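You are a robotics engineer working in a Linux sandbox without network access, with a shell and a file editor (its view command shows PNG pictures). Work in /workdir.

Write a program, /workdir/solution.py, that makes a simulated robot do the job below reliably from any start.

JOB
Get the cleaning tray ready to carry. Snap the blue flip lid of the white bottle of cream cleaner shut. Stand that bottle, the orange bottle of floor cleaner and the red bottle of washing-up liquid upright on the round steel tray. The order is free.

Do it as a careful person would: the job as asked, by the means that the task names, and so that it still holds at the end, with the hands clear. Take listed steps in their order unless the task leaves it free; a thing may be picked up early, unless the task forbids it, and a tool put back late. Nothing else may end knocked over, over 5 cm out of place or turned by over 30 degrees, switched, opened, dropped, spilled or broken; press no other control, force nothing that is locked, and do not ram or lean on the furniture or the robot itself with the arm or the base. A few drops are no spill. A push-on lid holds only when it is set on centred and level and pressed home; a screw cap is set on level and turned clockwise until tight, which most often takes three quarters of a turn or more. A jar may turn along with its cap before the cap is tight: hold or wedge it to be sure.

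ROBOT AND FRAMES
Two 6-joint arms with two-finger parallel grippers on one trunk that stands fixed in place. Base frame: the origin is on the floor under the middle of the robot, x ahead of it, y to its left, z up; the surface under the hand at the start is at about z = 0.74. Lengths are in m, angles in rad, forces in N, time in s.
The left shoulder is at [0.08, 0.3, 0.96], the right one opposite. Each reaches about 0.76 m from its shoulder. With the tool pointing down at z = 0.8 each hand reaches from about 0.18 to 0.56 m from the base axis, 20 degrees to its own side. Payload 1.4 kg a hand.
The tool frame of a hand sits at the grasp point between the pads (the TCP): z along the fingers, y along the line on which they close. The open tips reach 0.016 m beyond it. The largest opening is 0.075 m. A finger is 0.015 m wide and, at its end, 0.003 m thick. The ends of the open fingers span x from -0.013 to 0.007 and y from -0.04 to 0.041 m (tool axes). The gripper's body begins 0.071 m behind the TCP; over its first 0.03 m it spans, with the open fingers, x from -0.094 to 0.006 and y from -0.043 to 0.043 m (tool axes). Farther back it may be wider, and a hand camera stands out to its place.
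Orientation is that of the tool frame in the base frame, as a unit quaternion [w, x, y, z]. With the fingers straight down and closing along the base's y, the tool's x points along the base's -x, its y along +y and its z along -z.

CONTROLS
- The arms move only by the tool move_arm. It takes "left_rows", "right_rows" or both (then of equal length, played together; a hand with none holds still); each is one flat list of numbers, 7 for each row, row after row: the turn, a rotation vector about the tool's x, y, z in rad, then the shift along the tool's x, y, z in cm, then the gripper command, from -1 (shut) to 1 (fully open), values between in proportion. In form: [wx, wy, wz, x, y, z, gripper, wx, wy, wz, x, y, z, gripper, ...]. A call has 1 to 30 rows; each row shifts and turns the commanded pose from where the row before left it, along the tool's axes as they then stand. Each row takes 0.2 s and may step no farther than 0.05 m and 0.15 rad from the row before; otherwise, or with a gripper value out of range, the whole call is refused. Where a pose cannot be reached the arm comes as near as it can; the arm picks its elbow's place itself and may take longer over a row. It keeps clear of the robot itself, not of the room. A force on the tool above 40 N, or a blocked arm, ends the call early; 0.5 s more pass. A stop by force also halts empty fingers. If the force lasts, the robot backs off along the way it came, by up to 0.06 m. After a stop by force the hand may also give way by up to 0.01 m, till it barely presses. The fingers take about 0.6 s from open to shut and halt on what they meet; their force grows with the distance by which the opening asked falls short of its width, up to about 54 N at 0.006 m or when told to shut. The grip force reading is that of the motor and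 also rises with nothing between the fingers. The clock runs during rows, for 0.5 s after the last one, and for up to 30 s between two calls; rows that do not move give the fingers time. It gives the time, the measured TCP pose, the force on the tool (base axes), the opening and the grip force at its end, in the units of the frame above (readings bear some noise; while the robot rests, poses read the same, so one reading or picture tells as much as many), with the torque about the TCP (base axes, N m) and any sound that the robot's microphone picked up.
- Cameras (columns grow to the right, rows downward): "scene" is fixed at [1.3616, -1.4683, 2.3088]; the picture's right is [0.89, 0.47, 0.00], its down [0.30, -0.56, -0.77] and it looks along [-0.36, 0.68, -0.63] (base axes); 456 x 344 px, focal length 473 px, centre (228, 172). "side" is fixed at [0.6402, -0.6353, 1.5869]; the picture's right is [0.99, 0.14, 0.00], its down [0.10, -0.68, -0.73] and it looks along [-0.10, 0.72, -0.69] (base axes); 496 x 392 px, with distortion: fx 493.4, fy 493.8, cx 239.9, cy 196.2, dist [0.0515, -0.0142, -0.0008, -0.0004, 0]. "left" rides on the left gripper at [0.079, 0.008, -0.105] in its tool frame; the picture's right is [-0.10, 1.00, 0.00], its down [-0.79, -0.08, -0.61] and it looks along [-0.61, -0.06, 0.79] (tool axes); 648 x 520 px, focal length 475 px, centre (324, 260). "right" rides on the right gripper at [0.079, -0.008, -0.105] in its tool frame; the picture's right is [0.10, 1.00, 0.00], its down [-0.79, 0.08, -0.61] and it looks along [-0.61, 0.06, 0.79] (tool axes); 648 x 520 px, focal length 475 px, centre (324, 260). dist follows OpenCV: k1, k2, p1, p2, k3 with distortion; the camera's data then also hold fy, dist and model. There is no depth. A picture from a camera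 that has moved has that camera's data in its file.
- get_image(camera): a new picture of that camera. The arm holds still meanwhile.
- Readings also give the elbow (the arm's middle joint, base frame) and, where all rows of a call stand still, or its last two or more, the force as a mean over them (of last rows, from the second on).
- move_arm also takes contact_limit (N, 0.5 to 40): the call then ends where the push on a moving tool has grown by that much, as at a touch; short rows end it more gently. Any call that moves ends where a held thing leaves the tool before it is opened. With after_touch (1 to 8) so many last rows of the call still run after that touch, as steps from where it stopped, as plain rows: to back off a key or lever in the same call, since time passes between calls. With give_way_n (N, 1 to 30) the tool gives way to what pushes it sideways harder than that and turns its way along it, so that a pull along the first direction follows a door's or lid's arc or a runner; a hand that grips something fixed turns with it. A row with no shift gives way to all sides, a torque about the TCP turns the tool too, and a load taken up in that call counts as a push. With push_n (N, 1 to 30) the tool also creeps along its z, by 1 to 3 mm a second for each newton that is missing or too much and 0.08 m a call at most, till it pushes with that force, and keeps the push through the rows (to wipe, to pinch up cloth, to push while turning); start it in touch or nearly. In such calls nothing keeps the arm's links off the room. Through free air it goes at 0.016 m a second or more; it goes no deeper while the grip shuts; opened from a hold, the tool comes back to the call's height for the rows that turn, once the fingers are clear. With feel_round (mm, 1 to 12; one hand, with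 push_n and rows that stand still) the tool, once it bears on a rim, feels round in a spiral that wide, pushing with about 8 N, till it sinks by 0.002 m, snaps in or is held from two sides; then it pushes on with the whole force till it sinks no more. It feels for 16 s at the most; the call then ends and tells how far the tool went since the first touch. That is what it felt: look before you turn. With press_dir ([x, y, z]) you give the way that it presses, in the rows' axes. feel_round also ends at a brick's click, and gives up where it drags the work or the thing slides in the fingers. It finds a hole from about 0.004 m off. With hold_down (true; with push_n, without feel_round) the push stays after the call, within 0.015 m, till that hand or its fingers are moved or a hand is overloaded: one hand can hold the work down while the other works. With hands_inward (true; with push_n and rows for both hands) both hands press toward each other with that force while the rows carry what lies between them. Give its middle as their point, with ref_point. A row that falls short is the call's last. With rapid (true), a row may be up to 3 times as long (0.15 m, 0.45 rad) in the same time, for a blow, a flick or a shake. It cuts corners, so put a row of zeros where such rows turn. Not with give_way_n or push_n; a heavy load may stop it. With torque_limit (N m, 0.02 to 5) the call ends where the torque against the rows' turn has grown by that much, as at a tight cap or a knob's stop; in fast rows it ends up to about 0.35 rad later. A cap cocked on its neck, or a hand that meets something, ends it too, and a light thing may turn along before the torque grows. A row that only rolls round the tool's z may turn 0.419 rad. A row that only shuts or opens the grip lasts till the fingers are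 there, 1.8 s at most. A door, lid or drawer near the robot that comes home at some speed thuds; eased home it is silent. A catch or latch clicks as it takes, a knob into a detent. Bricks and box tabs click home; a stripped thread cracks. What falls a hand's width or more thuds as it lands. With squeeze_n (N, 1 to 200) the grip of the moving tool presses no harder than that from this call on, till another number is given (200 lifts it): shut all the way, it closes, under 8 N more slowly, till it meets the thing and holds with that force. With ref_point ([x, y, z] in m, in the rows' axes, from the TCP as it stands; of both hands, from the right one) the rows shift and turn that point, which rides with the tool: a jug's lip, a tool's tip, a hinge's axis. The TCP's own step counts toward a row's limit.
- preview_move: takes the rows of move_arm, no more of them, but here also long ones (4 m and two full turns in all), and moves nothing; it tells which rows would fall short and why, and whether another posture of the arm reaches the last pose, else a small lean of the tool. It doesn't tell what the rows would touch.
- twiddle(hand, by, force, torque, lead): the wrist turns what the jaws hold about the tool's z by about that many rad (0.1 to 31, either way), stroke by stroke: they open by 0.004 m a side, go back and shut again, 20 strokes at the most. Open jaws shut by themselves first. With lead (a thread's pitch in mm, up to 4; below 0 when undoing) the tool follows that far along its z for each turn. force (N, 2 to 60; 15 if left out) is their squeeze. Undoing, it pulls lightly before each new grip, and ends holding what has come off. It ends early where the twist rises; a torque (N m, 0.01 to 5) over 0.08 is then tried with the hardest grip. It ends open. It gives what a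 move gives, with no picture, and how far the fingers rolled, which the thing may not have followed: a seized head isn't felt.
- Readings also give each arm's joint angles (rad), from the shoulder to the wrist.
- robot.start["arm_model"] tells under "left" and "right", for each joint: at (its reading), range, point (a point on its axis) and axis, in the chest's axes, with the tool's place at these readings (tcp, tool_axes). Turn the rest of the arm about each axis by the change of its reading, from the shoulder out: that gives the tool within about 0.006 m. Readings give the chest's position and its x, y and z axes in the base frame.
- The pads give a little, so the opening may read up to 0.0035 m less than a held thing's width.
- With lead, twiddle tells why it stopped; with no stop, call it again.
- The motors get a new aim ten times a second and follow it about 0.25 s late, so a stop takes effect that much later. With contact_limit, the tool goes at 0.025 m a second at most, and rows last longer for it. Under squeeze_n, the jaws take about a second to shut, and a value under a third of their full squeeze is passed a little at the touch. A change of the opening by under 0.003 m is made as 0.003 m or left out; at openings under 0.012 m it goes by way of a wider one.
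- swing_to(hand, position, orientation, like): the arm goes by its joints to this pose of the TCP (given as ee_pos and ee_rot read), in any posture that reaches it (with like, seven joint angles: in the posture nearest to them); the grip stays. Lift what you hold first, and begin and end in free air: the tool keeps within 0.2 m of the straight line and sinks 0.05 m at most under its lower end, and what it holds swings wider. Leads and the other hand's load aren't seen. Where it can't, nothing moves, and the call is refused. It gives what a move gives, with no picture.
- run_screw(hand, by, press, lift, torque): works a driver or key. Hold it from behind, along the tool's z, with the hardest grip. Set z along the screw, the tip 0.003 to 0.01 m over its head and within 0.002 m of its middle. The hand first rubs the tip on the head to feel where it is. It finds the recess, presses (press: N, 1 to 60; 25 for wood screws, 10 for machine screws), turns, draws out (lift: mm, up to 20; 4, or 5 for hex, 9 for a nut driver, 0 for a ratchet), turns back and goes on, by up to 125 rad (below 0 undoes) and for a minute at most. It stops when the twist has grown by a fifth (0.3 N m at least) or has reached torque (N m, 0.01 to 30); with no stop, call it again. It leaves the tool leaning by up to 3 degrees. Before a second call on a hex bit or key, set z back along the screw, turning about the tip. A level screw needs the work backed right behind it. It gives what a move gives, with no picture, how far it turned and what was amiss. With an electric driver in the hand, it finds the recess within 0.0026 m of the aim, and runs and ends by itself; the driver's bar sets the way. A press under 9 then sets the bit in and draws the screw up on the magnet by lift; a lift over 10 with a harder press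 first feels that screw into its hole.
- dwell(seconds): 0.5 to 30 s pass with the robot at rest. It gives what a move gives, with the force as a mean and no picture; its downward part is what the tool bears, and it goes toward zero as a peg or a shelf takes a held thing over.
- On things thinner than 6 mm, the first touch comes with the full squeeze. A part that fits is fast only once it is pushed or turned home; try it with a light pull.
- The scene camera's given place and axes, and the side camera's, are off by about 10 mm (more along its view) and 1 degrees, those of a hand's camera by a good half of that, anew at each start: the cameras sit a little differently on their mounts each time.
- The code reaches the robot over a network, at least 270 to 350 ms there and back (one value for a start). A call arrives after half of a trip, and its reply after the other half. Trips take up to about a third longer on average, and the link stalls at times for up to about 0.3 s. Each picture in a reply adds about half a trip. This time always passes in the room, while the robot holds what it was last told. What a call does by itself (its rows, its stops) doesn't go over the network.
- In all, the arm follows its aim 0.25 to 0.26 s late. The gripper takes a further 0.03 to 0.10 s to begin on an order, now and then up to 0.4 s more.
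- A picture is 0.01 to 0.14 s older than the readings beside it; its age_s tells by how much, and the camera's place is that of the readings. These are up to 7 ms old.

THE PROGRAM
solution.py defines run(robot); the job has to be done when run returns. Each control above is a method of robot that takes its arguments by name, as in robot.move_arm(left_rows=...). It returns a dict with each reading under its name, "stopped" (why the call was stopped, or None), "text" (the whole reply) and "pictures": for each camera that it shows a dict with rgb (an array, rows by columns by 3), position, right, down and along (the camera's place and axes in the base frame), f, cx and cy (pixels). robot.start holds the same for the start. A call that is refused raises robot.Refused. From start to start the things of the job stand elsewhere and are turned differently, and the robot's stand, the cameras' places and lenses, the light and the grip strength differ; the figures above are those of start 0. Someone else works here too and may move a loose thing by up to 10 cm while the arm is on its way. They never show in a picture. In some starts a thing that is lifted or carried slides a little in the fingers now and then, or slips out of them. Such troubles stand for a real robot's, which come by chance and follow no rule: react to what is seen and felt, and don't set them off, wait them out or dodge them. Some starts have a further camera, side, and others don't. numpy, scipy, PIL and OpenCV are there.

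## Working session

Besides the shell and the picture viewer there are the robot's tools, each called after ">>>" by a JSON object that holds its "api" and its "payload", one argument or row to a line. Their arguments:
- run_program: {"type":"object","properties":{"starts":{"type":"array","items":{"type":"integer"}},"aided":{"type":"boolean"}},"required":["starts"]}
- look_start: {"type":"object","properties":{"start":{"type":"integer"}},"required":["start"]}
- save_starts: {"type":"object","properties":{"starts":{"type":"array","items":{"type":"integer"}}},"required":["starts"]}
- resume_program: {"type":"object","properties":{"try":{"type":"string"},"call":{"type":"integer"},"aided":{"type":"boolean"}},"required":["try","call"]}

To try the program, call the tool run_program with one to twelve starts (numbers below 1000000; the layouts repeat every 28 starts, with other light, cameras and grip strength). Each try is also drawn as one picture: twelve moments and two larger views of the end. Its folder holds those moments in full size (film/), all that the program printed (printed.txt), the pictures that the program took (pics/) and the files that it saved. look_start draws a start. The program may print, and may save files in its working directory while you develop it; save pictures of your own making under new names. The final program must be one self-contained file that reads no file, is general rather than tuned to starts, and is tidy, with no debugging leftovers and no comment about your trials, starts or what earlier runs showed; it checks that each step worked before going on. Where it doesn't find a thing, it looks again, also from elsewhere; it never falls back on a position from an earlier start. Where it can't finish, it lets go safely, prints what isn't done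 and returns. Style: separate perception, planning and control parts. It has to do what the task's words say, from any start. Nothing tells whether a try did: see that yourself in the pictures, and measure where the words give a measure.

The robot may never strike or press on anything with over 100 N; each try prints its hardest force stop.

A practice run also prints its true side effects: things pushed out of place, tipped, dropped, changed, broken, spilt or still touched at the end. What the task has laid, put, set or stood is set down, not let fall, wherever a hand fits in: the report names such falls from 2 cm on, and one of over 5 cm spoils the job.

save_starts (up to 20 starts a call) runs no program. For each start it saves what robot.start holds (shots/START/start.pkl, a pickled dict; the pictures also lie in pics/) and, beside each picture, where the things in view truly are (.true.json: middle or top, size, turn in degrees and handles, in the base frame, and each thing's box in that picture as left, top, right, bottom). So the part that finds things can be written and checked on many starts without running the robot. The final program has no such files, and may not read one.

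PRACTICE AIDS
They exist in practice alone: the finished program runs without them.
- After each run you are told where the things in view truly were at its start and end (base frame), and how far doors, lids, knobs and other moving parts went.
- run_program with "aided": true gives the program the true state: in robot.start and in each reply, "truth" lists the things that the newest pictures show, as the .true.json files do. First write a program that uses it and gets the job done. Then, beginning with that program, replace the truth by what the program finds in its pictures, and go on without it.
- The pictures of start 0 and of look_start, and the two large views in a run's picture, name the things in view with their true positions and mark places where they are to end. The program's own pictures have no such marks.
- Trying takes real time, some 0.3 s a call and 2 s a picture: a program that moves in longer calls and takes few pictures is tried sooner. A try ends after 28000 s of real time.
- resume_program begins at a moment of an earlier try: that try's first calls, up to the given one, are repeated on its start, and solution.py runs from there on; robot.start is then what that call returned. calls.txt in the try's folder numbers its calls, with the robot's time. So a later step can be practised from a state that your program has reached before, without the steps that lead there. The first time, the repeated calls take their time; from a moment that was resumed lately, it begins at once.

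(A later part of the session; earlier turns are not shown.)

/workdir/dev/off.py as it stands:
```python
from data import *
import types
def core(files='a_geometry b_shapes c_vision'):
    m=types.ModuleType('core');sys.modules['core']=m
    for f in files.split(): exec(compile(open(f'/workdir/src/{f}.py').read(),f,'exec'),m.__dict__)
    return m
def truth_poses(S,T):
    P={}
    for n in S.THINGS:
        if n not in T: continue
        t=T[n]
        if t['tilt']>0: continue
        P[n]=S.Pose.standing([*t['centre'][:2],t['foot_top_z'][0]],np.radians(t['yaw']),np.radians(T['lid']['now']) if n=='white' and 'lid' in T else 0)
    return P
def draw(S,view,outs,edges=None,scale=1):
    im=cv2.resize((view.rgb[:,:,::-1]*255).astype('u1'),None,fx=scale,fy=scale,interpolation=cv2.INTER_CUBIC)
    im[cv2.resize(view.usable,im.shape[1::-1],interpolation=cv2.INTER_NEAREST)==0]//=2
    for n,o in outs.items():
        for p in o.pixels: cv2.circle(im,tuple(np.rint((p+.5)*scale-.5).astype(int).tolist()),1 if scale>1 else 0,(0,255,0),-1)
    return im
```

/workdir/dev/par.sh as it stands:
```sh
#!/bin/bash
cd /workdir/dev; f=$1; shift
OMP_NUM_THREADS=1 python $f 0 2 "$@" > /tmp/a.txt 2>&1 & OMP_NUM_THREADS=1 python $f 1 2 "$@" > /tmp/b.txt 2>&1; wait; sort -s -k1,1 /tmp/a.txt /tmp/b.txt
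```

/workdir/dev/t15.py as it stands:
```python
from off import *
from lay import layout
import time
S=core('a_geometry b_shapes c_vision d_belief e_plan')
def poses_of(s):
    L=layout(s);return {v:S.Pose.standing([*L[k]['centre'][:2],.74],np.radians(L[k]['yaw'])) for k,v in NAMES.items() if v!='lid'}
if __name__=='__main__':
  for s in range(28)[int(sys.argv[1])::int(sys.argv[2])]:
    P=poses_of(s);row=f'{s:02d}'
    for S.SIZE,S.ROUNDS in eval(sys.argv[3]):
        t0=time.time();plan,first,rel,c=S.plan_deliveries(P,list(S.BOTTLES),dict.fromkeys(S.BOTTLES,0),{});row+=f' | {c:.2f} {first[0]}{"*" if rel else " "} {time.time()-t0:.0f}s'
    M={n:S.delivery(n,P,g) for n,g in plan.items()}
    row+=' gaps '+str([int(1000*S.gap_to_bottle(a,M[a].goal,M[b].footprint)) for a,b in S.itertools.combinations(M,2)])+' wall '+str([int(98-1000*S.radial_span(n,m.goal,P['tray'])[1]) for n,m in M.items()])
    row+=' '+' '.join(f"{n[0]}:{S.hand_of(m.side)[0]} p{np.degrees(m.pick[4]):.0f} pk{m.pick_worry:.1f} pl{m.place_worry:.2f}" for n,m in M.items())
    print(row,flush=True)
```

```bash
cd /workdir; cat src/g_task.py
```

```text
# ======================================================================================
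# The job
# ======================================================================================

SURVEY = (("right", -25), ("left", -45), ("left", -10), ("left", 25), ("left", 60), ("right", 10), ("right", 45))
SURVEY_SHIFTS = 0, -15, 15
SEARCH_AREA = (0.05, -0.7), (1.0, 0.9)
MOST_STEPS, MOST_SURVEYS = 20, 5


class Job:
    def __init__(self, robot):
        self.robot = robot
        self.arms = {hand: Arm(robot, hand) for hand in HANDS}
        self.fixed = tuple(camera for camera in robot.start["pictures"] if camera not in HANDS)
        self.belief = Belief(self.fixed)
        self.worktop, self.lid_shut, self.surveys = None, False, 0
        self.slots, self.relays = {}, dict.fromkeys(BOTTLES, 0)
        self.attempt, self.failures = None, []   # a hand with the stance that it aims at; those that went wrong

    @property
    def poses(self):
        return self.belief.poses

    # -- seeing

    def photograph(self, *cameras):
        reply = self.robot.dwell(seconds=0.5)
        for arm in self.arms.values():
            arm.read(reply)
        states = {hand: ArmState(arm.joints, arm.gap) for hand, arm in self.arms.items()}
        return [View(camera, self.robot.get_image(camera=camera)["pictures"][camera], states) for camera in cameras]

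    def look(self, *cameras):
        """Brings the belief and the hands' errors up to date. Gives the things that are not where they were."""
        views = self.photograph(*cameras)
        holder = next((arm for arm in self.arms.values() if arm.hold), None)
        if holder and holder.has_dropped:
            raise Slip()
        held = holder.hold.name if holder else None
        if holder:
            self.belief.put(held, holder.pose @ holder.hold.grip, IN_HAND)
        before = dict(self.poses)
        self.belief.follow(views, held)
        for view in views:
            if view.camera in HANDS:
                self.arms[view.camera].seen_at(self.belief.tool_pose(view))
        if holder:
            holder.seen_at(self.poses[held] @ holder.hold.grip.inverse())
        return [name for name, pose in self.poses.items() if name != held and
                (name in self.belief.lost or length(pose.origin - before[name].origin) > 0.012 or
                 name in BOTTLES and abs(wrap(pose.yaw - before[name].yaw)) > 0.25)]

    def check(self, *cameras):
        """Looks, and breaks the step off if the table is no longer as planned for."""
        moved = self.look(*cameras)
        if moved:
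            raise Trouble(f"not where it was: {', '.join(moved)}")

    def survey(self, names, attempt):
        """Looks over the table from both hands' lookouts, from other ones at each attempt, and seeks the named things."""
        views = []
        for hand in HANDS:
            self.arms[hand].set_fingers(FULL_GAP)
        for hand, degrees in SURVEY:
            self.arms[hand].hop(lookout(hand, np.radians(degrees + SURVEY_SHIFTS[attempt % len(SURVEY_SHIFTS)])))
            views += self.photograph(hand, *(self.fixed if degrees == 60 else ()))
        for hand in HANDS:
            mount = find_mount([view for view in views if view.camera == hand])
            if mount is not None:
                self.belief.mounts[hand] = mount
        self.belief.discover(views, names, *SEARCH_AREA)

    # -- moving about

    def rise(self, arm):
        """Lifts a hand straight up from where it starts, pointing down as steeply as its wrist allows."""
        for height in np.linspace(arm.stance[2], 1.07, 6)[1:]:
            stances = stance_at(np.r_[arm.stance[:2], height], arm.stance[3], np.radians(np.arange(90, 30, -2)))
            joints = inverse(arm.base, Pose.of_stance(stances))[0]
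            arm.hop(stances[np.argmax(np.all((joints > JOINT_LOW + 0.03) & (joints < JOINT_HIGH - 0.03), 1))])

    def way(self, arm, goal):
        return Way(arm.hand, arm.gap, self.poses, self.arms[OTHER[arm.hand]].stance, self.worktop,
                   arm.hold and arm.hold.name).plan(arm.stance, goal)

    def over_tray_wall(self, arm):
        return arm.hold and ground_under(arm.hold.name, arm.pose @ arm.hold.grip, self.poses["tray"]) is None

    def travel(self, arm, goal):
        """Goes among the things, and keeps looking whether they are still where they were."""
        stances = self.way(arm, goal)
        for remaining, stance in zip(range(len(stances))[::-1], stances):
            arm.hop(stance)
            if remaining % 3 == 2 and not self.over_tray_wall(arm):
                self.check(*self.fixed, *HANDS)

    def make_room(self, arm, stances):
        """Turns the other arm out of the way of these stances, and its camera toward them."""
        idle = self.arms[OTHER[arm.hand]]
        idle.hop(plan_lookout(idle.hand, [stances[-1][:3]], [arm.stance, *stances]))

    def withdraw(self, arm):
        goal = plan_lookout(arm.hand, [pose.origin for pose in self.poses.values()], [self.arms[OTHER[arm.hand]].stance])
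        for stance in self.way(arm, goal):
            arm.hop(stance)

    # -- handling bottles

    def take(self, arm, move):
        bottle, planned = BOTTLES[move.name], self.poses[move.name]

        def stance():
            pose = self.poses[move.name]
            return grip_stance(move.name, pose, move.pick[3] + wrap(pose.yaw - planned.yaw), move.pick[4])

        arm.set_fingers(bottle.grip_width + OPEN_TO_TAKE)
        self.travel(arm, backed_off(stance()))
        self.check(*self.fixed, arm.hand)
        arm.hop(backed_off(stance(), 0.03, 0.005))
        for _ in range(3):
            arm.settle(stance())
            self.check(*self.fixed, arm.hand)
            if length(arm.pose.origin - stance()[:3]) < 0.003:
                break
        arm.set_fingers(0.0)
        if abs(arm.gap - bottle.grip_width) > 0.006:
            raise Trouble(f"the fingers did not close on the {bottle.title}'s cap")
        pose = self.poses[move.name]
        upright = Pose.standing(stance()[:3] - bottle.grip_height * UP, pose.yaw, pose.lid)
        arm.hold = Hold(move.name, Pose.of_stance(stance()).inverse() @ upright, move.pick[4])
        arm.load(bottle.weight * UP)
        arm.glide(raised(arm.stance, LOW_CARRY), 0.012)
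        self.check(*self.fixed, *HANDS)

    def put(self, arm, move, tray):
        """Carries the held bottle to its goal, which keeps its place relative to the tray, and lets go."""
        def stance():
            return move.place + np.r_[(self.poses["tray"].origin - tray.origin)[:2], 0, 0, 0]

        self.travel(arm, stance())
        self.check(*self.fixed, *HANDS)
        for _ in range(3):
            arm.settle(raised(stance(), 0.012))
            self.check(*self.fixed, *HANDS)
            pose = self.poses[move.name]
            if length((pose.origin - stance()[:3])[:2]) < 0.003 and pose.tilt < 0.025:
                break
        arm.glide(raised(stance(), 0.002), 0.006)
        arm.hop(raised(stance(), -0.004))
        self.let_go(arm, move.goal.origin[2])

    def let_go(self, arm, ground):
        """Hands the bottle's weight over to the ground, opens and draws back."""
        arm.load(np.zeros(3))
        name, pose = arm.hold.name, arm.pose @ arm.hold.grip
        arm.set_fingers(arm.gap + OPEN_TO_LEAVE)
        arm.hold = None
        arm.relax()
        self.belief.put(name, Pose.standing(np.r_[pose.origin[:2], ground], pose.yaw, pose.lid), SET_DOWN)
        arm.glide(backed_off(arm.stance, 0.015, 0.045))

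    def put_away(self, arm):
        """Stands the held bottle where it has come down already, or else on the nearest free spot of the table."""
        self.look(*self.fixed, *HANDS)
        name, tray = arm.hold.name, self.poses["tray"]
        pose = self.poses[name]
        ground = ground_under(name, pose, tray)
        if ground is not None and pose.origin[2] < ground + 0.005 and pose.tilt < 0.08:
            arm.relax()
            return self.let_go(arm, ground)
        arm.stance = np.r_[arm.stance[:4], arm.hold.pitch]
        self.put(arm, plan_rest(name, arm.hand, arm.stance, self.poses, self.worktop), tray)

    def transfer(self, move):
        arm, tray = self.arms[hand_of(move.side)], self.poses["tray"]
        self.attempt = arm.hand, move.pick
        self.make_room(arm, [move.pick, move.place])
        self.take(arm, move)
        self.attempt = arm.hand, move.place
        self.put(arm, move, tray)
        self.withdraw(arm)

    def relay(self, name, next_step):
        self.relays[name] += 1
        move, cost = plan_relay(name, self.poses, self.worktop, self.failures, next_step)
        if move.taking_worry > 2:
            raise Trouble(f"no hand can take the {BOTTLES[name].title}")
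        self.transfer(move)

    def deliver_next(self, waiting):
        self.slots, name, relayed, cost = plan_deliveries(self.poses, waiting, self.relays, self.failures, self.slots)
        if relayed:
            self.relay(name, lambda poses: delivery(name, poses, self.slots[name]).taking_worry)
        else:
            self.transfer(delivery(name, self.poses, self.slots[name]))

    # -- the lid

    def see_lid(self, arm, expected):
        self.poses["white"] = replace(self.poses["white"], lid=min(self.poses["white"].lid, expected))
        self.belief.loosen("white", LID_MOVED)
        self.check(*self.fixed, arm.hand)

    def fold_lid(self, arm, stance):
        """Pushes the lid over as far as its catch. Goes back the same way if the bottle leans or the lid stays behind."""
        bottle, stroke = self.poses["white"], lid_stroke(self.poses["white"].lid)
        for step, (point, angle) in enumerate(stroke):
            arm.hop(stance(bottle.place(point)))
            if step % 5 == 0 and step or step == len(stroke) - 1:
                self.see_lid(arm, angle)
                if self.poses["white"].tilt > 0.045 or self.poses["white"].lid > angle + 0.4:
                    for earlier, _ in stroke[step - 1::-1]:
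                        arm.hop(stance(bottle.place(earlier)))
                    raise Trouble("the lid did not give way")

    def press_lid(self, arm):
        """Presses ever harder till the catch clicks. The lid is slippery, so the fingertip is watched and steered."""
        aim, steer, unloaded = arm.stance, np.zeros(3), (self.belief.copy(), arm.error)
        for force in np.arange(2.0, HARDEST_PRESS + 1, 3.0):
            arm.stance = aim + np.r_[steer, 0, 0]
            arm.load(-force * UP, FINGERTIP)
            if not arm.heard_click:
                self.belief.loosen(arm.hand, 0.5 * HAND_BENT)
                self.look(*self.fixed, arm.hand)
            slide = (arm.pose.place(FINGERTIP) - self.poses["white"].place(on_lid(0))) * [1, 1, 0]
            if arm.heard_click or length(slide) > 0.008 or self.poses["white"].tilt > 0.035 or self.belief.lost:
                break
            steer = steer - 0.6 * slide
            steer *= 0.009 / max(length(steer), 0.009)
        arm.stance = aim
        arm.load(np.zeros(3), FINGERTIP)
        self.belief, arm.error = unloaded
        arm.relax()
        arm.glide(backed_off(arm.stance, 0.01, 0.03), 0.012)
        self.see_lid(arm, 0.0 if arm.heard_click else LID_CATCH)
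        self.lid_shut = self.poses["white"].lid < (0.1 if arm.heard_click else 0.015)

    def shut_lid(self):
        hand, azimuth, pitch, cost = plan_press(self.poses, self.failures)
        if cost > 0.6 + self.relays["white"]:
            return self.relay("white", lambda poses: np.minimum(*(pressing_worry(poses, (), side, 0.0, 0.75) for side in (-1, 1))))
        arm, angle = self.arms[hand], self.poses["white"].lid

        def stance(point):
            return fingertip_stance(point, azimuth, pitch)

        above = stance(self.poses["white"].place(behind_lid(angle, up=0.035)))
        self.attempt = hand, stance(self.poses["white"].place(on_lid(0)))
        self.make_room(arm, [above])
        arm.set_fingers(0.0)
        self.travel(arm, above)
        self.check(*self.fixed, hand)
        arm.settle(stance(self.poses["white"].place(behind_lid(angle))))
        self.check(*self.fixed, hand)
        arm.heard_click = False
        self.fold_lid(arm, stance)
        self.press_lid(arm)
        if not self.lid_shut:
            raise Trouble("the lid did not snap shut")
        self.withdraw(arm)

    # -- the whole

    def waiting(self):
        tray = self.poses["tray"]
        return [name for name in BOTTLES if name in self.belief.lost or self.poses[name].tilt > 0.06
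                or ground_under(name, self.poses[name], tray) != TABLE + FLOOR_HEIGHT]

    def undone(self):
        todo = [] if self.lid_shut else ["the cream cleaner's lid is not shut"]
        if self.worktop is None:
            return todo + ["the bottles and the tray were not all found"]
        return todo + [f"the {BOTTLES[name].title} does not stand on the tray" for name in self.waiting()]

    def recover(self):
        """Puts down what is held, and brings both hands back to their lookouts."""
        for arm in self.arms.values():
            if arm.has_dropped:
                pose, name = Pose.of_stance(arm.reached) @ arm.hold.grip, arm.hold.name
                self.belief.put(name, Pose.standing(np.r_[pose.origin[:2], TABLE], pose.yaw, pose.lid), DROPPED)
                arm.hold = None
            elif arm.hold:
                self.put_away(arm)
            if arm.stance[2] < LOOKOUT_HEIGHT - 0.005 or arm.force.any():
                arm.relax()
                arm.glide(backed_off(arm.stance, 0.015, 0.03))
                self.look(*self.fixed, *HANDS)
                self.withdraw(arm)

    def step(self):
        """Does the next thing that is to be done. Tells whether there was any."""
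        self.attempt = None
        if self.worktop is not None:
            self.recover()
            self.look(*self.fixed, *HANDS)
        if self.worktop is None or self.belief.lost:
            if self.surveys == MOST_SURVEYS:
                return False
            self.surveys += 1
            self.survey(THINGS if self.worktop is None else sorted(self.belief.lost), self.surveys - 1)
            if self.belief.lost:
                raise Trouble(f"not found: {', '.join(sorted(self.belief.lost))}")
            self.worktop = self.worktop or Worktop(self.poses)
        elif not self.lid_shut:
            self.shut_lid()
        elif self.waiting():
            self.deliver_next(self.waiting())
        else:
            return False
        return True

    def do(self):
        for arm in self.arms.values():
            self.rise(arm)
        for remaining in range(MOST_STEPS + 2)[::-1]:
            try:
                if not (self.step() if remaining >= 2 else self.worktop and self.recover()):
                    break
            except Trouble as trouble:
                print(f"Trouble: {trouble}.")
                if self.attempt and not isinstance(trouble, Slip):
                    self.failures.append(self.attempt)
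        print(f"Not done: {'; '.join(self.undone())}." if self.undone() else "Done.")


def run(robot):
    Job(robot).do()
```

```bash
cd /workdir; cat src/a_geometry.py src/b_shapes.py src/f_control.py
```

```text
import copy
import itertools
from dataclasses import dataclass, replace

import cv2
import numpy as np
from scipy.linalg import block_diag
from scipy.optimize import least_squares
from scipy.spatial.transform import Rotation

# ======================================================================================
# Geometry and kinematics
# ======================================================================================

UP = np.array([0.0, 0.0, 1.0])
TABLE = 0.74
HANDS = ("left", "right")
SIDE = {"left": 1, "right": -1}
OTHER = {"left": "right", "right": "left"}
BASE = {hand: np.array([0.06, 0.3 * SIDE[hand], 0.96]) for hand in HANDS}

UPPER_ARM, FOREARM, FOREARM_KINK = 0.264, np.hypot(0.245, 0.06), np.arctan2(0.06, 0.245)
SHOULDER_OFFSET, WRIST_LINK, TCP_ALONG, TCP_ACROSS = 0.02, 0.074, 0.1663, 0.044
JOINT_LOW = np.array([-2.5, -1.535, 0.30, -1.535, -1.53, -1.92])
JOINT_HIGH = np.array([2.5, 2.059, 3.054, 1.535, 1.53, 1.92])
STIFFNESS = np.array([80.0, 80.0, 80.0, 10.0, 10.0, 10.0])   # N m per rad
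FULL_GAP, TIP_REACH = 0.075, 0.016


def turn(vector):
    return cv2.Rodrigues(np.asarray(vector, float))[0]


def turn_of(matrix):
    return Rotation.from_matrix(matrix).as_rotvec()


def wrap(angle, period=2 * np.pi):
    return (angle + period / 2) % period - period / 2


def length(vectors):
    return np.sqrt(np.einsum("...i,...i", vectors, vectors))


def dot(a, b):
    return (a * b).sum(-1)


def ramp(value, zero_at, one_at):
    return np.clip((value - zero_at) / (one_at - zero_at), 0, 1)


def heading(azimuth):
    return np.stack([np.cos(azimuth), np.sin(azimuth), np.zeros_like(azimuth)], -1)


def azimuth_of(vector):
    return np.arctan2(vector[..., 1], vector[..., 0])


def mix(a, b, angle):
    """The unit vector a turned by the angle toward the unit vector b."""
    return a * np.cos(angle)[..., None] + b * np.sin(angle)[..., None]


@dataclass(frozen=True)
class Pose:
    """A frame, or an array of frames. The cream cleaner's also tells how far its lid is open."""
    origin: np.ndarray
    axes: np.ndarray
    lid: float = 0.0

    @classmethod
    def standing(cls, foot, yaw=0.0, lid=0.0):
        x = heading(yaw)
        return cls(np.asarray(foot, float), np.stack([x, np.cross(UP, x), UP + 0 * x], -1), lid)

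    @classmethod
    def of_stance(cls, stance):
        """A stance is x, y, z, azimuth and downward pitch of a tool that closes on a level line."""
        z, y = mix(heading(stance[..., 3]), -UP, stance[..., 4]), heading(stance[..., 3] + np.pi / 2)
        return cls(stance[..., :3], np.stack([np.cross(y, z), y, z], -1))

    @property
    def stance(self):
        azimuth = azimuth_of(self.axes[:, 1]) - np.pi / 2
        return np.r_[self.origin, wrap(azimuth), np.arctan2(-self.axes[2, 2], self.axes[:, 2] @ heading(azimuth))]

    @property
    def yaw(self):
        return azimuth_of(self.axes[..., 0])

    @property
    def tilt(self):
        return np.arccos(np.clip(self.axes[2, 2], -1, 1))

    def place(self, points):
        points = np.asarray(points)
        return (self.origin[..., None, :] if points.ndim > 1 else self.origin) + points @ np.swapaxes(self.axes, -1, -2)

    def inverse(self):
        return Pose(-self.origin @ self.axes, self.axes.T)

    def __matmul__(self, other):
        return Pose(self.place(other.origin), self.axes @ other.axes, other.lid)


def forward(base, q):
    """The tool's pose, and a point on and the direction of each joint's axis."""
    q = np.moveaxis(np.asarray(q, float), -1, 0)
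    out, across = heading(q[0]), heading(q[0] + np.pi / 2)
    upper = np.pi / 2 - q[1]
    shoulder = base + SHOULDER_OFFSET * out
    elbow = shoulder + UPPER_ARM * mix(out, UP, upper)
    wrist = elbow + FOREARM * mix(out, UP, upper - q[2] + FOREARM_KINK)
    link = mix(out, UP, upper - q[2] - q[3])
    under = np.cross(across, link)
    hub = wrist + WRIST_LINK * link
    z = mix(link, across, q[4])
    x = mix(under, np.cross(z, under), q[5])
    tool = Pose(hub + TCP_ALONG * z + TCP_ACROSS * x, np.stack([x, np.cross(z, x), z], -1))
    return (tool, np.stack([base + 0 * out, shoulder, elbow, wrist, hub, hub], -2),
            np.stack([UP + 0 * out, across, across, across, -under, z], -2))


def inverse(base, tool):
    """Joint angles for a tool pose, and how much farther the arm could reach (m, below 0 where it falls short)."""
    x, z = tool.axes[..., 0], tool.axes[..., 2]
    hub = tool.origin - TCP_ALONG * z - TCP_ACROSS * x - base
    azimuth = azimuth_of(hub)
    out, across = heading(azimuth), heading(azimuth + np.pi / 2)
    rise = np.arctan2(z[..., 2], dot(z, out))
    link = mix(out, UP, rise)
    wrist = hub - WRIST_LINK * link
    far, high = dot(wrist, out) - SHOULDER_OFFSET, wrist[..., 2]
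    cosine = (far ** 2 + high ** 2 - UPPER_ARM ** 2 - FOREARM ** 2) / (2 * UPPER_ARM * FOREARM)
    bend = np.arccos(np.clip(cosine, -1, np.cos(JOINT_LOW[2] - FOREARM_KINK)))
    upper = np.arctan2(high, far) + np.arctan2(FOREARM * np.sin(bend), UPPER_ARM + FOREARM * np.cos(bend))
    under = np.cross(across, link)
    joints = np.stack([azimuth, np.pi / 2 - upper, FOREARM_KINK + bend, wrap(upper - bend - FOREARM_KINK - rise),
                       np.arcsin(np.clip(dot(z, across), -1, 1)),
                       np.arctan2(dot(x, np.cross(z, under)), dot(x, under))], -1)
    return joints, UPPER_ARM + FOREARM - np.hypot(far, high)


def lead_for(base, joints, force, at=(0.0, 0.0, 0.0)):
    """How far the soft joints must be commanded ahead to exert the force at a point of the tool."""
    tool, points, directions = forward(base, joints)
    return dot(directions, np.cross(tool.place(at)[..., None, :] - points, force)) / STIFFNESS


# ======================================================================================
# Shapes
# ======================================================================================

AROUND = np.linspace(0, 2 * np.pi, 32, endpoint=False)


def ring(height, half_length, half_width, squareness=2.0):
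    """Points of a level superellipse."""
    c, s = np.cos(AROUND), np.sin(AROUND)
    radius = (np.abs(c) ** squareness + np.abs(s) ** squareness) ** (-1 / squareness)
    return np.stack([half_length * radius * c, half_width * radius * s, height + 0 * c], 1)


def loft(sections):
    """Convex pieces between successive rings, given in mm as (height, half length, half width)."""
    rings = [ring(z / 1000, a / 1000, b / 1000, *rest) for z, a, b, *rest in sections]
    return [np.vstack(pair) for pair in zip(rings, rings[1:])]


def box(xs, ys, zs):
    return np.array(list(itertools.product(xs, ys, zs)), float)


@dataclass(frozen=True)
class Bottle:
    title: str
    paint: str
    body: tuple          # sections from the foot up
    cap_paint: str
    cap: tuple
    weight: float        # N
    grip_height: float   # of the TCP over the foot
    grip_width: float

    @property
    def hallmark(self):
        return self.cap_paint if self.paint == "white" else self.paint


BOTTLES = {
    "white": Bottle("cream cleaner", "white",
                    ((0, 36, 19.5, 2.7), (5, 40, 23, 2.7), (148, 40, 23, 2.7), (157, 36, 20.5, 2.6),
                     (185, 18, 18), (191.5, 17.5, 17.5)),
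                    "blue", ((191.5, 19.8, 19.8), (205.3, 19.8, 19.8)),
                    weight=6.3, grip_height=0.203, grip_width=0.041),
    "orange": Bottle("floor cleaner", "orange",
                     ((0, 45, 26.5, 2.7), (5.5, 49.7, 31, 2.7), (158, 49.7, 31, 2.7), (168, 47, 28.5, 2.7),
                      (218.5, 17.6, 17.6), (228.5, 17.6, 17.6)),
                     "orange", ((228.5, 19.9, 19.9), (251.3, 19.4, 19.4)),
                     weight=10.5, grip_height=0.241, grip_width=0.039),
    "red": Bottle("washing-up liquid", "red",
                  ((0, 34, 20.3, 2.6), (5.5, 38.7, 24.7, 2.6), (49, 38.7, 24.7, 2.6), (77, 34, 21.2, 2.6),
                   (103, 38.7, 24.7, 2.6), (130, 38.7, 24.7, 2.6), (141, 34.4, 22.2, 2.4), (195.4, 11.6, 11.6)),
                  "white", ((195.4, 15.1, 15.1), (210.8, 15.1, 15.1), (210.9, 10.3, 10.3), (225, 8.8, 8.8)),
                  weight=5.4, grip_height=0.206, grip_width=0.030),
}
THINGS = (*BOTTLES, "tray")

LID_PIVOT = np.array([0.0, 0.02, 0.207])   # in the white bottle's frame; the hinge runs along x
LID_TOP = 0.2157
LID_AJAR, LID_NEARLY_SHUT, LID_CATCH = np.radians([110, 15, 5])
LID_PIECES = [*loft(((206.5, 19.7, 19.7), (215.7, 19.2, 19.2))),
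              box((-0.0065, 0.0065), (-0.023, -0.015), (0.208, 0.21))]

TRAY_RADIUS, TRAY_HEIGHT, FLOOR_RADIUS, FLOOR_HEIGHT = 0.15, 0.044, 0.098, 0.004
TRAY_RINGS = ring(TRAY_HEIGHT, TRAY_RADIUS, TRAY_RADIUS), ring(FLOOR_HEIGHT, FLOOR_RADIUS, FLOOR_RADIUS)

SHELF_CORNER = np.array([0.16, 0.433, 0.857])   # of the trunk that carries the arms

FINGER_SECTIONS = ((16, -5.4, 2.5), (-11, -26, 7.3), (-60, -56, 27.5))   # mm: z, top x, thickness
FINGER_UNDERSIDE = 0.007
HAND_CAMERA = np.array([0.079, 0.0, -0.108])
PALM = box((-0.094, 0.007), (-0.06, 0.06), (-0.085, -0.058))


def lid_pieces(angle):
    return [LID_PIVOT + (piece - LID_PIVOT) @ turn([-angle, 0, 0]).T for piece in LID_PIECES]


def finger_pieces(gap):
    """Tip and root of both fingers in the tool frame."""
    pieces = []
    for side in (-1, 1):
        cuts = [box((FINGER_UNDERSIDE, top / 1000), side * (gap / 2 + np.array([0, thick / 1000])), [z / 1000])
                for z, top, thick in FINGER_SECTIONS]
        pieces += [np.vstack(pair) for pair in zip(cuts, cuts[1:])]
    return pieces


def tool_spheres(gap):
    """Spheres (x, y, z, radius in the tool frame) that cover the hand. The fingertips come first."""
    spheres = []
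    for x, y, z, radius in ((0.0, 0.0, 0.009, 0.007), (-0.002, 0.0, -0.008, 0.009), (-0.017, 0.001, -0.012, 0.011),
                            (-0.007, 0.006, -0.028, 0.013), (-0.035, 0.005, -0.03, 0.014),
                            (-0.009, 0.012, -0.05, 0.017), (-0.042, 0.012, -0.05, 0.02), (-0.076, 0.012, -0.053, 0.02)):
        spheres += [(x, side * (gap / 2 + y), z, radius) for side in (-1, 1)]
    spheres += [(x, y, -0.075, 0.022) for x in (-0.013, -0.075) for y in (-0.032, 0, 0.032)]
    spheres += [(-TCP_ACROSS, 0, z, 0.038) for z in (-0.1, -0.135, -0.17)]
    spheres += [(0.005, 0, -0.105, 0.016), (0.03, 0, -0.105, 0.018), (0.055, 0, -0.105, 0.018), (*HAND_CAMERA, 0.028)]
    return np.array(spheres)


def arm_spheres(base, joints, gap):
    """Centres and radii of spheres that cover a hand and its arm."""
    tool, points, _ = forward(base, joints)
    hand = tool_spheres(gap)
    shoulder, elbow, wrist, hub = (points[..., k, None, :] for k in (1, 2, 3, 4))
    links = [start + np.linspace(0, 1, count + 1)[1:, None] * (end - start)
             for start, end, count in ((shoulder, elbow, 6), (elbow, wrist, 6), (wrist, hub, 2))]
    return np.concatenate([tool.place(hand[:, :3]), *links], -2), np.r_[hand[:, 3], [0.045] * 12, [0.04] * 2]


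# ======================================================================================
# Control
# ======================================================================================

@dataclass(frozen=True)
class Hold:
    name: str
    grip: Pose     # of the bottle, in the tool frame
    pitch: float   # of the tool while the bottle is upright


class Arm:
    """Moves one arm in short swings, commanded ahead by what load and friction take."""

    FRICTION = np.radians([0.22, 0.48, 0.41, 0.45, 0.27, 0.27])
    WIDEST_SWING = 0.4

    def __init__(self, robot, hand):
        self.robot, self.hand, self.base = robot, hand, BASE[hand]
        self.error = Pose(np.zeros(3), np.eye(3))   # from the tool as it is read to the tool as it was seen
        self.bias, self.force, self.force_at = np.zeros(6), np.zeros(3), np.zeros(3)
        self.hold, self.miss, self.heard_click = None, 0.0, False
        self.read(robot.start)
        self.stance = self.reached = self.pose.stance

    def read(self, reply):
        angles, mirror = reply[f"{self.hand}_joint angles"], -SIDE[self.hand]
        self.joints = np.array([mirror * angles[0], angles[1], angles[3], angles[4],
                                mirror * (np.pi / 2 - angles[5]), mirror * angles[6]])
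        self.gap = reply[f"{self.hand}_finger_gap"]
        self.heard_click |= "heard: click" in reply.get("text", "")

    @property
    def has_dropped(self):
        return self.hold is not None and self.gap < 0.012

    @property
    def pose(self):
        return forward(self.base, self.joints)[0] @ self.error

    def seen_at(self, pose):
        self.error = forward(self.base, self.joints)[0].inverse() @ pose

    def _swing(self, command, splits=2):
        tool, q, mirror = forward(self.base, command)[0], command, -SIDE[self.hand]
        like = np.array([mirror * q[0], q[1], 0, q[2], q[3], np.pi / 2 - mirror * q[4], mirror * q[5]])
        try:
            reply = self.robot.swing_to(hand=self.hand, position=tool.origin.tolist(), like=like.tolist(),
                                        orientation=np.roll(Rotation.from_matrix(tool.axes).as_quat(), 1).tolist())
        except self.robot.Refused as refusal:
            if not splits:
                raise Trouble(f"the {self.hand} arm refused a move: {refusal}") from None
            self._swing((self.joints + command) / 2, splits - 1)
            return self._swing(command, splits - 1)
        self.read(reply)
        if reply["stopped"] or self.has_dropped:
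            self.stance, self.bias = self.pose.stance, np.zeros(6)
            raise Slip() if self.has_dropped else Trouble(f"the {self.hand} arm met with resistance")

    def hop(self, stance, free=True):
        """Swings to a stance. In free air, what it misses by goes into the next command."""
        joints = inverse(self.base, Pose.of_stance(stance) @ self.error.inverse())[0].clip(JOINT_LOW, JOINT_HIGH)
        start, count = self.joints, int(np.abs(joints - self.joints).max() / self.WIDEST_SWING) + 1
        for aim in np.linspace(start, joints, count + 1)[1:]:
            lead = lead_for(self.base, aim, self.force, self.force_at)
            friction = (self.FRICTION + 0.05 * np.abs(lead)) * np.tanh((aim - self.joints) / 0.003) * free
            ahead = aim + lead + friction
            self._swing((ahead + self.bias).clip(JOINT_LOW, JOINT_HIGH))
        if free:
            self.bias = (self.bias + 0.5 * (joints - self.joints)).clip(JOINT_LOW - ahead, JOINT_HIGH - ahead).clip(-0.08, 0.08)
        self.stance = self.reached = stance
        self.miss = length(forward(self.base, joints)[0].origin - forward(self.base, self.joints)[0].origin)

    def glide(self, stance, step=0.025):
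        """Goes straight to a stance."""
        for between in np.linspace(self.stance, stance, int(length((stance - self.stance)[:3]) / step) + 2)[1:]:
            self.hop(between)

    def settle(self, stance):
        self.glide(stance)
        for _ in range(2):
            if self.miss > 0.002:
                self.hop(stance)

    def load(self, force, at=(0.0, 0.0, 0.0)):
        """Stays in its stance and changes the force that it exerts at a point of the tool, bit by bit."""
        self.force_at = np.asarray(at)
        for self.force in np.linspace(self.force, force, int(np.ceil(length(force - self.force) / 3.01)) + 1)[1:]:
            self.hop(self.stance, free=False)

    def set_fingers(self, gap):
        command = 2 * min(gap / FULL_GAP, 1.0) - 1
        self.read(self.robot.move_arm(**{f"{self.hand}_rows": [0, 0, 0, 0, 0, 0, command] * 2}))

    def relax(self):
        """Forgets any load, and takes the place that the hand has come to as its stance."""
        self.bias, self.force, self.force_at = np.zeros(6), np.zeros(3), np.zeros(3)
        self.stance = self.pose.stance
```

```bash
cd /workdir/dev; time ./par.sh mock.py "[(0,[slip(12)]),(2,[shove('orange',150,(.03,.08),.4)],False),(5,[slip(14,None,2.)]),(7,[shove('tray',250,(-.05,.05),0)])]" 2>&1 | tail -60
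```

```text
00 OK calls 477 [(194, 'slip white')] ['194 Trouble: the bottle slipped out.', '477 Done.'] 56s
02 OK calls 446 [(150, 'moved orange')] ['157 Trouble: not where it was: orange.', '446 Done.'] 49s
05 FAIL calls 386 [(200, 'slip white')] ['203 Trouble: the bottle slipped out.', '256 Trouble: not found: white.', '295 Trouble: not found: white.', '338 Trouble: not found: white.', '381 Trouble: not found: white.', '386 Not done: the cream cleaner does not stand on the tray; the floor cleaner does not stand on the tray; the washing-up liquid does not stand on the tray.'] 34s
07 OK calls 563 [(250, 'moved tray')] ['255 Trouble: not where it was: tray.', '563 Done.'] 45s
real	1m34.383s
user	3m2.723s
sys	0m0.575s
```

>>> {"api": "run_program", "payload": {
  "starts": [199,203,204,210,211,215,216,217,220,221,222,223],
  "aided": true
}}

```text
start 199: the program ran to its end; ended at 563 s after 538 calls; force stops 0; side effects: none; picture: runs/031_start199/film.png
truly, at the start (base frame, m): cream cleaner flip lid middle [0.54, 0.011, 0.964], turned to 110.0 degrees (shut 0.0, open 150.0); cream cleaner middle [0.532, 0.04, 0.843], turned -166.0 degrees; round tray middle [0.757, -0.26, 0.763], turned -58.0 degrees; cleaner bottle middle [0.581, 0.139, 0.864], turned -62.0 degrees; washing-up liquid middle [0.771, 0.192, 0.852], turned -72.0 degrees; lid middle [0.581, 0.139, 0.979], turned -62.0 degrees
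truly, at the end (base frame, m): cream cleaner flip lid middle [0.806, -0.258, 0.954], turned to -0.0 degrees (shut 0.0, open 150.0); cream cleaner middle [0.806, -0.258, 0.847], turned 156.0 degrees; round tray middle [0.757, -0.26, 0.763], turned -58.0 degrees; cleaner bottle middle [0.719, -0.234, 0.868], turned -115.0 degrees; washing-up liquid middle [0.756, -0.32, 0.857], turned -176.0 degrees; lid middle [0.719, -0.234, 0.983], turned -115.0 degrees
truly, parts that move: cream cleaner flip lid turns from 0 (shut) to 150 (open) degrees: 110 at the start, -0 to 110 on the way, -0 at the end
Done.
calls 538 cpu 74

start 203: the program ran to its end; ended at 612 s after 559 calls; force stops 0; side effects: none; picture: runs/031_start203/film.png
truly, at the start (base frame, m): cream cleaner flip lid middle [0.478, -0.079, 0.964], turned to 110.0 degrees (shut 0.0, open 150.0); cream cleaner middle [0.479, -0.049, 0.843], turned 178.0 degrees; round tray middle [0.8, -0.131, 0.763], turned 96.0 degrees; cleaner bottle middle [0.595, 0.148, 0.864], turned -33.0 degrees; washing-up liquid middle [0.806, 0.378, 0.852], turned 0.0 degrees; lid middle [0.595, 0.148, 0.979], turned -33.0 degrees
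truly, at the end (base frame, m): cream cleaner flip lid middle [0.795, -0.081, 0.954], turned to -0.0 degrees (shut 0.0, open 150.0); cream cleaner middle [0.795, -0.081, 0.847], turned 131.0 degrees; round tray middle [0.8, -0.131, 0.763], turned 96.0 degrees; cleaner bottle middle [0.75, -0.141, 0.868], turned -77.0 degrees; washing-up liquid middle [0.815, -0.178, 0.856], turned -109.0 degrees; lid middle [0.75, -0.141, 0.983], turned -77.0 degrees
truly, parts that move: cream cleaner flip lid turns from 0 (shut) to 150 (open) degrees: 110 at the start, -0 to 110 on the way, -0 at the end
Done.
calls 559 cpu 81

start 204: the program ran to its end; ended at 472 s after 447 calls; force stops 0; side effects: none; picture: runs/031_start204/film.png
truly, at the start (base frame, m): cream cleaner flip lid middle [0.504, 0.051, 0.964], turned to 110.0 degrees (shut 0.0, open 150.0); cream cleaner middle [0.478, 0.035, 0.843], turned -59.0 degrees; round tray middle [0.742, 0.09, 0.763], turned -98.0 degrees; cleaner bottle middle [0.38, 0.227, 0.864], turned 23.0 degrees; washing-up liquid middle [0.354, 0.358, 0.852], turned -44.0 degrees; lid middle [0.38, 0.227, 0.979], turned 23.0 degrees
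truly, at the end (base frame, m): cream cleaner flip lid middle [0.766, 0.049, 0.954], turned to -0.0 degrees (shut 0.0, open 150.0); cream cleaner middle [0.766, 0.049, 0.847], turned -34.0 degrees; round tray middle [0.742, 0.09, 0.763], turned -98.0 degrees; cleaner bottle middle [0.765, 0.133, 0.868], turned -12.0 degrees; washing-up liquid middle [0.68, 0.085, 0.856], turned -84.0 degrees; lid middle [0.765, 0.133, 0.983], turned -12.0 degrees
truly, parts that move: cream cleaner flip lid turns from 0 (shut) to 150 (open) degrees: 110 at the start, -0 to 110 on the way, -0 at the end
Done.
calls 447 cpu 62

start 210: the program ran to its end; ended at 570 s after 542 calls; force stops 0; side effects: none; picture: runs/031_start210/film.png
truly, at the start (base frame, m): cream cleaner flip lid middle [0.535, 0.047, 0.964], turned to 110.0 degrees (shut 0.0, open 150.0); cream cleaner middle [0.553, 0.023, 0.843], turned 36.0 degrees; round tray middle [0.691, 0.296, 0.763], turned 93.0 degrees; cleaner bottle middle [0.326, 0.121, 0.864], turned -2.0 degrees; washing-up liquid middle [0.177, 0.505, 0.852], turned 137.0 degrees; lid middle [0.326, 0.121, 0.979], turned -2.0 degrees
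truly, at the end (base frame, m): cream cleaner flip lid middle [0.637, 0.292, 0.954], turned to -0.0 degrees (shut 0.0, open 150.0); cream cleaner middle [0.637, 0.292, 0.847], turned 89.0 degrees; round tray middle [0.691, 0.296, 0.763], turned 93.0 degrees; cleaner bottle middle [0.731, 0.253, 0.868], turned 42.0 degrees; washing-up liquid middle [0.7, 0.344, 0.856], turned 112.0 degrees; lid middle [0.731, 0.253, 0.983], turned 42.0 degrees
truly, parts that move: cream cleaner flip lid turns from 0 (shut) to 150 (open) degrees: 110 at the start, -0 to 110 on the way, -0 at the end
Trouble: the bottle slipped out.
Trouble: the bottle slipped out.
Done.
calls 542 cpu 76

start 211: the program ran to its end; ended at 532 s after 509 calls; force stops 0; side effects: none; picture: runs/031_start211/film.png
truly, at the start (base frame, m): cream cleaner flip lid middle [0.524, -0.166, 0.964], turned to 110.0 degrees (shut 0.0, open 150.0); cream cleaner middle [0.494, -0.162, 0.843], turned -98.0 degrees; round tray middle [0.735, 0.138, 0.763], turned 90.0 degrees; cleaner bottle middle [0.511, 0.184, 0.864], turned -96.0 degrees; washing-up liquid middle [0.354, 0.29, 0.852], turned -174.0 degrees; lid middle [0.511, 0.184, 0.979], turned -96.0 degrees
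truly, at the end (base frame, m): cream cleaner flip lid middle [0.693, 0.157, 0.954], turned to -0.0 degrees (shut 0.0, open 150.0); cream cleaner middle [0.693, 0.157, 0.847], turned -74.0 degrees; round tray middle [0.735, 0.138, 0.763], turned 90.0 degrees; cleaner bottle middle [0.773, 0.171, 0.868], turned -56.0 degrees; washing-up liquid middle [0.736, 0.08, 0.856], turned -170.0 degrees
truly, parts that move: cream cleaner flip lid turns from 0 (shut) to 150 (open) degrees: 110 at the start, 0 to 110 on the way, -0 at the end
Trouble: the bottle slipped out.
Done.
calls 509 cpu 64

start 215: the program ran to its end; ended at 481 s after 469 calls; force stops 0; side effects: none; picture: runs/031_start215/film.png
truly, at the start (base frame, m): cream cleaner flip lid middle [0.521, -0.136, 0.964], turned to 110.0 degrees (shut 0.0, open 150.0); cream cleaner middle [0.491, -0.139, 0.843], turned -84.0 degrees; round tray middle [0.741, -0.042, 0.763], turned -63.0 degrees; cleaner bottle middle [0.464, 0.233, 0.864], turned 157.0 degrees; washing-up liquid middle [0.664, 0.298, 0.852], turned 25.0 degrees; lid middle [0.464, 0.233, 0.979], turned 157.0 degrees
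truly, at the end (base frame, m): cream cleaner flip lid middle [0.777, -0.071, 0.954], turned to -0.0 degrees (shut 0.0, open 150.0); cream cleaner middle [0.778, -0.071, 0.847], turned -64.0 degrees; round tray middle [0.741, -0.042, 0.763], turned -63.0 degrees; cleaner bottle middle [0.697, -0.061, 0.868], turned 112.0 degrees; washing-up liquid middle [0.745, 0.022, 0.856], turned -8.0 degrees; lid middle [0.697, -0.061, 0.983], turned 112.0 degrees
truly, parts that move: cream cleaner flip lid turns from 0 (shut) to 150 (open) degrees: 110 at the start, -0 to 110 on the way, -0 at the end
Done.
calls 469 cpu 58

start 216: the program ran to its end; ended at 538 s after 523 calls; force stops 0; side effects: none; picture: runs/031_start216/film.png
truly, at the start (base frame, m): cream cleaner flip lid middle [0.662, -0.178, 0.964], turned to 110.0 degrees (shut 0.0, open 150.0); cream cleaner middle [0.632, -0.173, 0.843], turned -100.0 degrees; round tray middle [0.666, 0.223, 0.763], turned -27.0 degrees; cleaner bottle middle [0.482, -0.075, 0.864], turned -55.0 degrees; washing-up liquid middle [0.457, 0.085, 0.852], turned -25.0 degrees; lid middle [0.482, -0.075, 0.979], turned -55.0 degrees
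truly, at the end (base frame, m): cream cleaner flip lid middle [0.637, 0.271, 0.954], turned to -0.0 degrees (shut 0.0, open 150.0); cream cleaner middle [0.636, 0.271, 0.847], turned 28.0 degrees; round tray middle [0.666, 0.223, 0.763], turned -27.0 degrees; cleaner bottle middle [0.643, 0.175, 0.868], turned -31.0 degrees; washing-up liquid middle [0.713, 0.231, 0.856], turned -5.0 degrees; lid middle [0.643, 0.175, 0.983], turned -31.0 degrees
truly, parts that move: cream cleaner flip lid turns from 0 (shut) to 150 (open) degrees: 110 at the start, -0 to 110.1 on the way, -0 at the end
Done.
calls 523 cpu 75

start 217: the program ran to its end; ended at 694 s after 683 calls; force stops 1, the hardest at 40 N; side effects: none; picture: runs/031_start217/film.png
truly, at the start (base frame, m): cream cleaner flip lid middle [0.537, -0.025, 0.964], turned to 110.0 degrees (shut 0.0, open 150.0); cream cleaner middle [0.523, 0.002, 0.843], turned -151.0 degrees; round tray middle [0.758, -0.238, 0.763], turned 70.0 degrees; cleaner bottle middle [0.668, 0.162, 0.864], turned 93.0 degrees; washing-up liquid middle [0.797, 0.135, 0.852], turned -46.0 degrees; lid middle [0.668, 0.162, 0.979], turned 93.0 degrees
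truly, at the end (base frame, m): cream cleaner flip lid middle [0.802, -0.279, 0.954], turned to -0.0 degrees (shut 0.0, open 150.0); cream cleaner middle [0.802, -0.279, 0.847], turned -122.0 degrees; round tray middle [0.758, -0.238, 0.763], turned 70.0 degrees; cleaner bottle middle [0.764, -0.199, 0.868], turned 74.0 degrees; washing-up liquid middle [0.711, -0.277, 0.856], turned -49.0 degrees; lid middle [0.764, -0.199, 0.983], turned 74.0 degrees
truly, parts that move: cream cleaner flip lid turns from 0 (shut) to 150 (open) degrees: 110 at the start, -0 to 110 on the way, -0 at the end
Trouble: the bottle slipped out.
Trouble: the right arm met with resistance.
Done.
calls 683 cpu 90

start 220: the program ran to its end; ended at 1061 s after 1052 calls; force stops 0; side effects: none; picture: runs/031_start220/film.png
truly, at the start (base frame, m): cream cleaner flip lid middle [0.777, -0.272, 0.964], turned to 110.0 degrees (shut 0.0, open 150.0); cream cleaner middle [0.778, -0.242, 0.843], turned 178.0 degrees; round tray middle [0.798, 0.144, 0.763], turned 28.0 degrees; cleaner bottle middle [0.57, -0.105, 0.864], turned 84.0 degrees; washing-up liquid middle [0.383, 0.136, 0.852], turned 16.0 degrees; lid middle [0.57, -0.105, 0.979], turned 84.0 degrees
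truly, at the end (base frame, m): cream cleaner flip lid middle [0.734, 0.141, 0.954], turned to -0.0 degrees (shut 0.0, open 150.0); cream cleaner middle [0.735, 0.141, 0.847], turned -87.0 degrees; round tray middle [0.798, 0.144, 0.763], turned 28.0 degrees; cleaner bottle middle [0.806, 0.194, 0.868], turned 144.0 degrees; washing-up liquid middle [0.787, 0.094, 0.856], turned 66.0 degrees
truly, parts that move: cream cleaner flip lid turns from 0 (shut) to 150 (open) degrees: 110 at the start, -0 to 110 on the way, -0 at the end
Trouble: the lid did not snap shut.
Trouble: the lid did not snap shut.
Trouble: the lid did not snap shut.
Trouble: the lid did not snap shut.
Trouble: the bottle slipped out.
Trouble: the bottle slipped out.
Done.
calls 1052 cpu 124

start 221: the program ran to its end; ended at 589 s after 541 calls; force stops 0; side effects: none; picture: runs/031_start221/film.png
truly, at the start (base frame, m): cream cleaner flip lid middle [0.426, -0.059, 0.964], turned to 110.0 degrees (shut 0.0, open 150.0); cream cleaner middle [0.433, -0.089, 0.843], turned 12.0 degrees; round tray middle [0.747, -0.165, 0.763], turned 28.0 degrees; cleaner bottle middle [0.598, 0.094, 0.864], turned 21.0 degrees; washing-up liquid middle [0.778, 0.277, 0.852], turned 118.0 degrees; lid middle [0.598, 0.094, 0.979], turned 21.0 degrees
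truly, at the end (base frame, m): cream cleaner flip lid middle [0.776, -0.115, 0.954], turned to -0.0 degrees (shut 0.0, open 150.0); cream cleaner middle [0.776, -0.115, 0.847], turned -9.0 degrees; round tray middle [0.747, -0.165, 0.763], turned 27.0 degrees; cleaner bottle middle [0.758, -0.217, 0.868], turned 4.0 degrees; washing-up liquid middle [0.692, -0.146, 0.856], turned 75.0 degrees; lid middle [0.758, -0.217, 0.983], turned 4.0 degrees
truly, parts that move: cream cleaner flip lid turns from 0 (shut) to 150 (open) degrees: 110 at the start, -0 to 110 on the way, -0 at the end
Done.
calls 541 cpu 69

start 222: the program ran to its end; ended at 473 s after 419 calls; force stops 0; side effects: none; picture: runs/031_start222/film.png
truly, at the start (base frame, m): cream cleaner flip lid middle [0.451, 0.019, 0.964], turned to 110.0 degrees (shut 0.0, open 150.0); cream cleaner middle [0.463, 0.047, 0.843], turned 157.0 degrees; round tray middle [0.689, -0.173, 0.763], turned -2.0 degrees; cleaner bottle middle [0.565, 0.111, 0.864], turned 93.0 degrees; washing-up liquid middle [0.626, 0.256, 0.852], turned -82.0 degrees; lid middle [0.565, 0.111, 0.979], turned 93.0 degrees
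truly, at the end (base frame, m): cream cleaner flip lid middle [0.72, -0.122, 0.954], turned to -0.0 degrees (shut 0.0, open 150.0); cream cleaner middle [0.72, -0.122, 0.847], turned 141.0 degrees; round tray middle [0.689, -0.173, 0.763], turned -2.0 degrees; cleaner bottle middle [0.691, -0.215, 0.868], turned 43.0 degrees; washing-up liquid middle [0.64, -0.154, 0.857], turned -112.0 degrees; lid middle [0.691, -0.215, 0.983], turned 43.0 degrees
truly, parts that move: cream cleaner flip lid turns from 0 (shut) to 150 (open) degrees: 110 at the start, -0 to 110 on the way, -0 at the end
Done.
calls 419 cpu 62

start 223: the program ran to its end; ended at 502 s after 502 calls; force stops 0; side effects: none; picture: runs/031_start223/film.png
truly, at the start (base frame, m): cream cleaner flip lid middle [0.418, -0.304, 0.964], turned to 110.0 degrees (shut 0.0, open 150.0); cream cleaner middle [0.443, -0.321, 0.843], turned 56.0 degrees; round tray middle [0.794, -0.262, 0.763], turned -18.0 degrees; cleaner bottle middle [0.421, -0.153, 0.864], turned -15.0 degrees; washing-up liquid middle [0.583, 0.027, 0.852], turned -129.0 degrees; lid middle [0.421, -0.153, 0.979], turned -15.0 degrees
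truly, at the end (base frame, m): cream cleaner flip lid middle [0.785, -0.323, 0.954], turned to -0.0 degrees (shut 0.0, open 150.0); cream cleaner middle [0.785, -0.323, 0.847], turned 9.0 degrees; round tray middle [0.794, -0.262, 0.763], turned -18.0 degrees; cleaner bottle middle [0.777, -0.225, 0.868], turned -59.0 degrees; washing-up liquid middle [0.725, -0.274, 0.856], turned -80.0 degrees
truly, parts that move: cream cleaner flip lid turns from 0 (shut) to 150 (open) degrees: 110 at the start, -0 to 110 on the way, -0 at the end
Done.
calls 502 cpu 63
```

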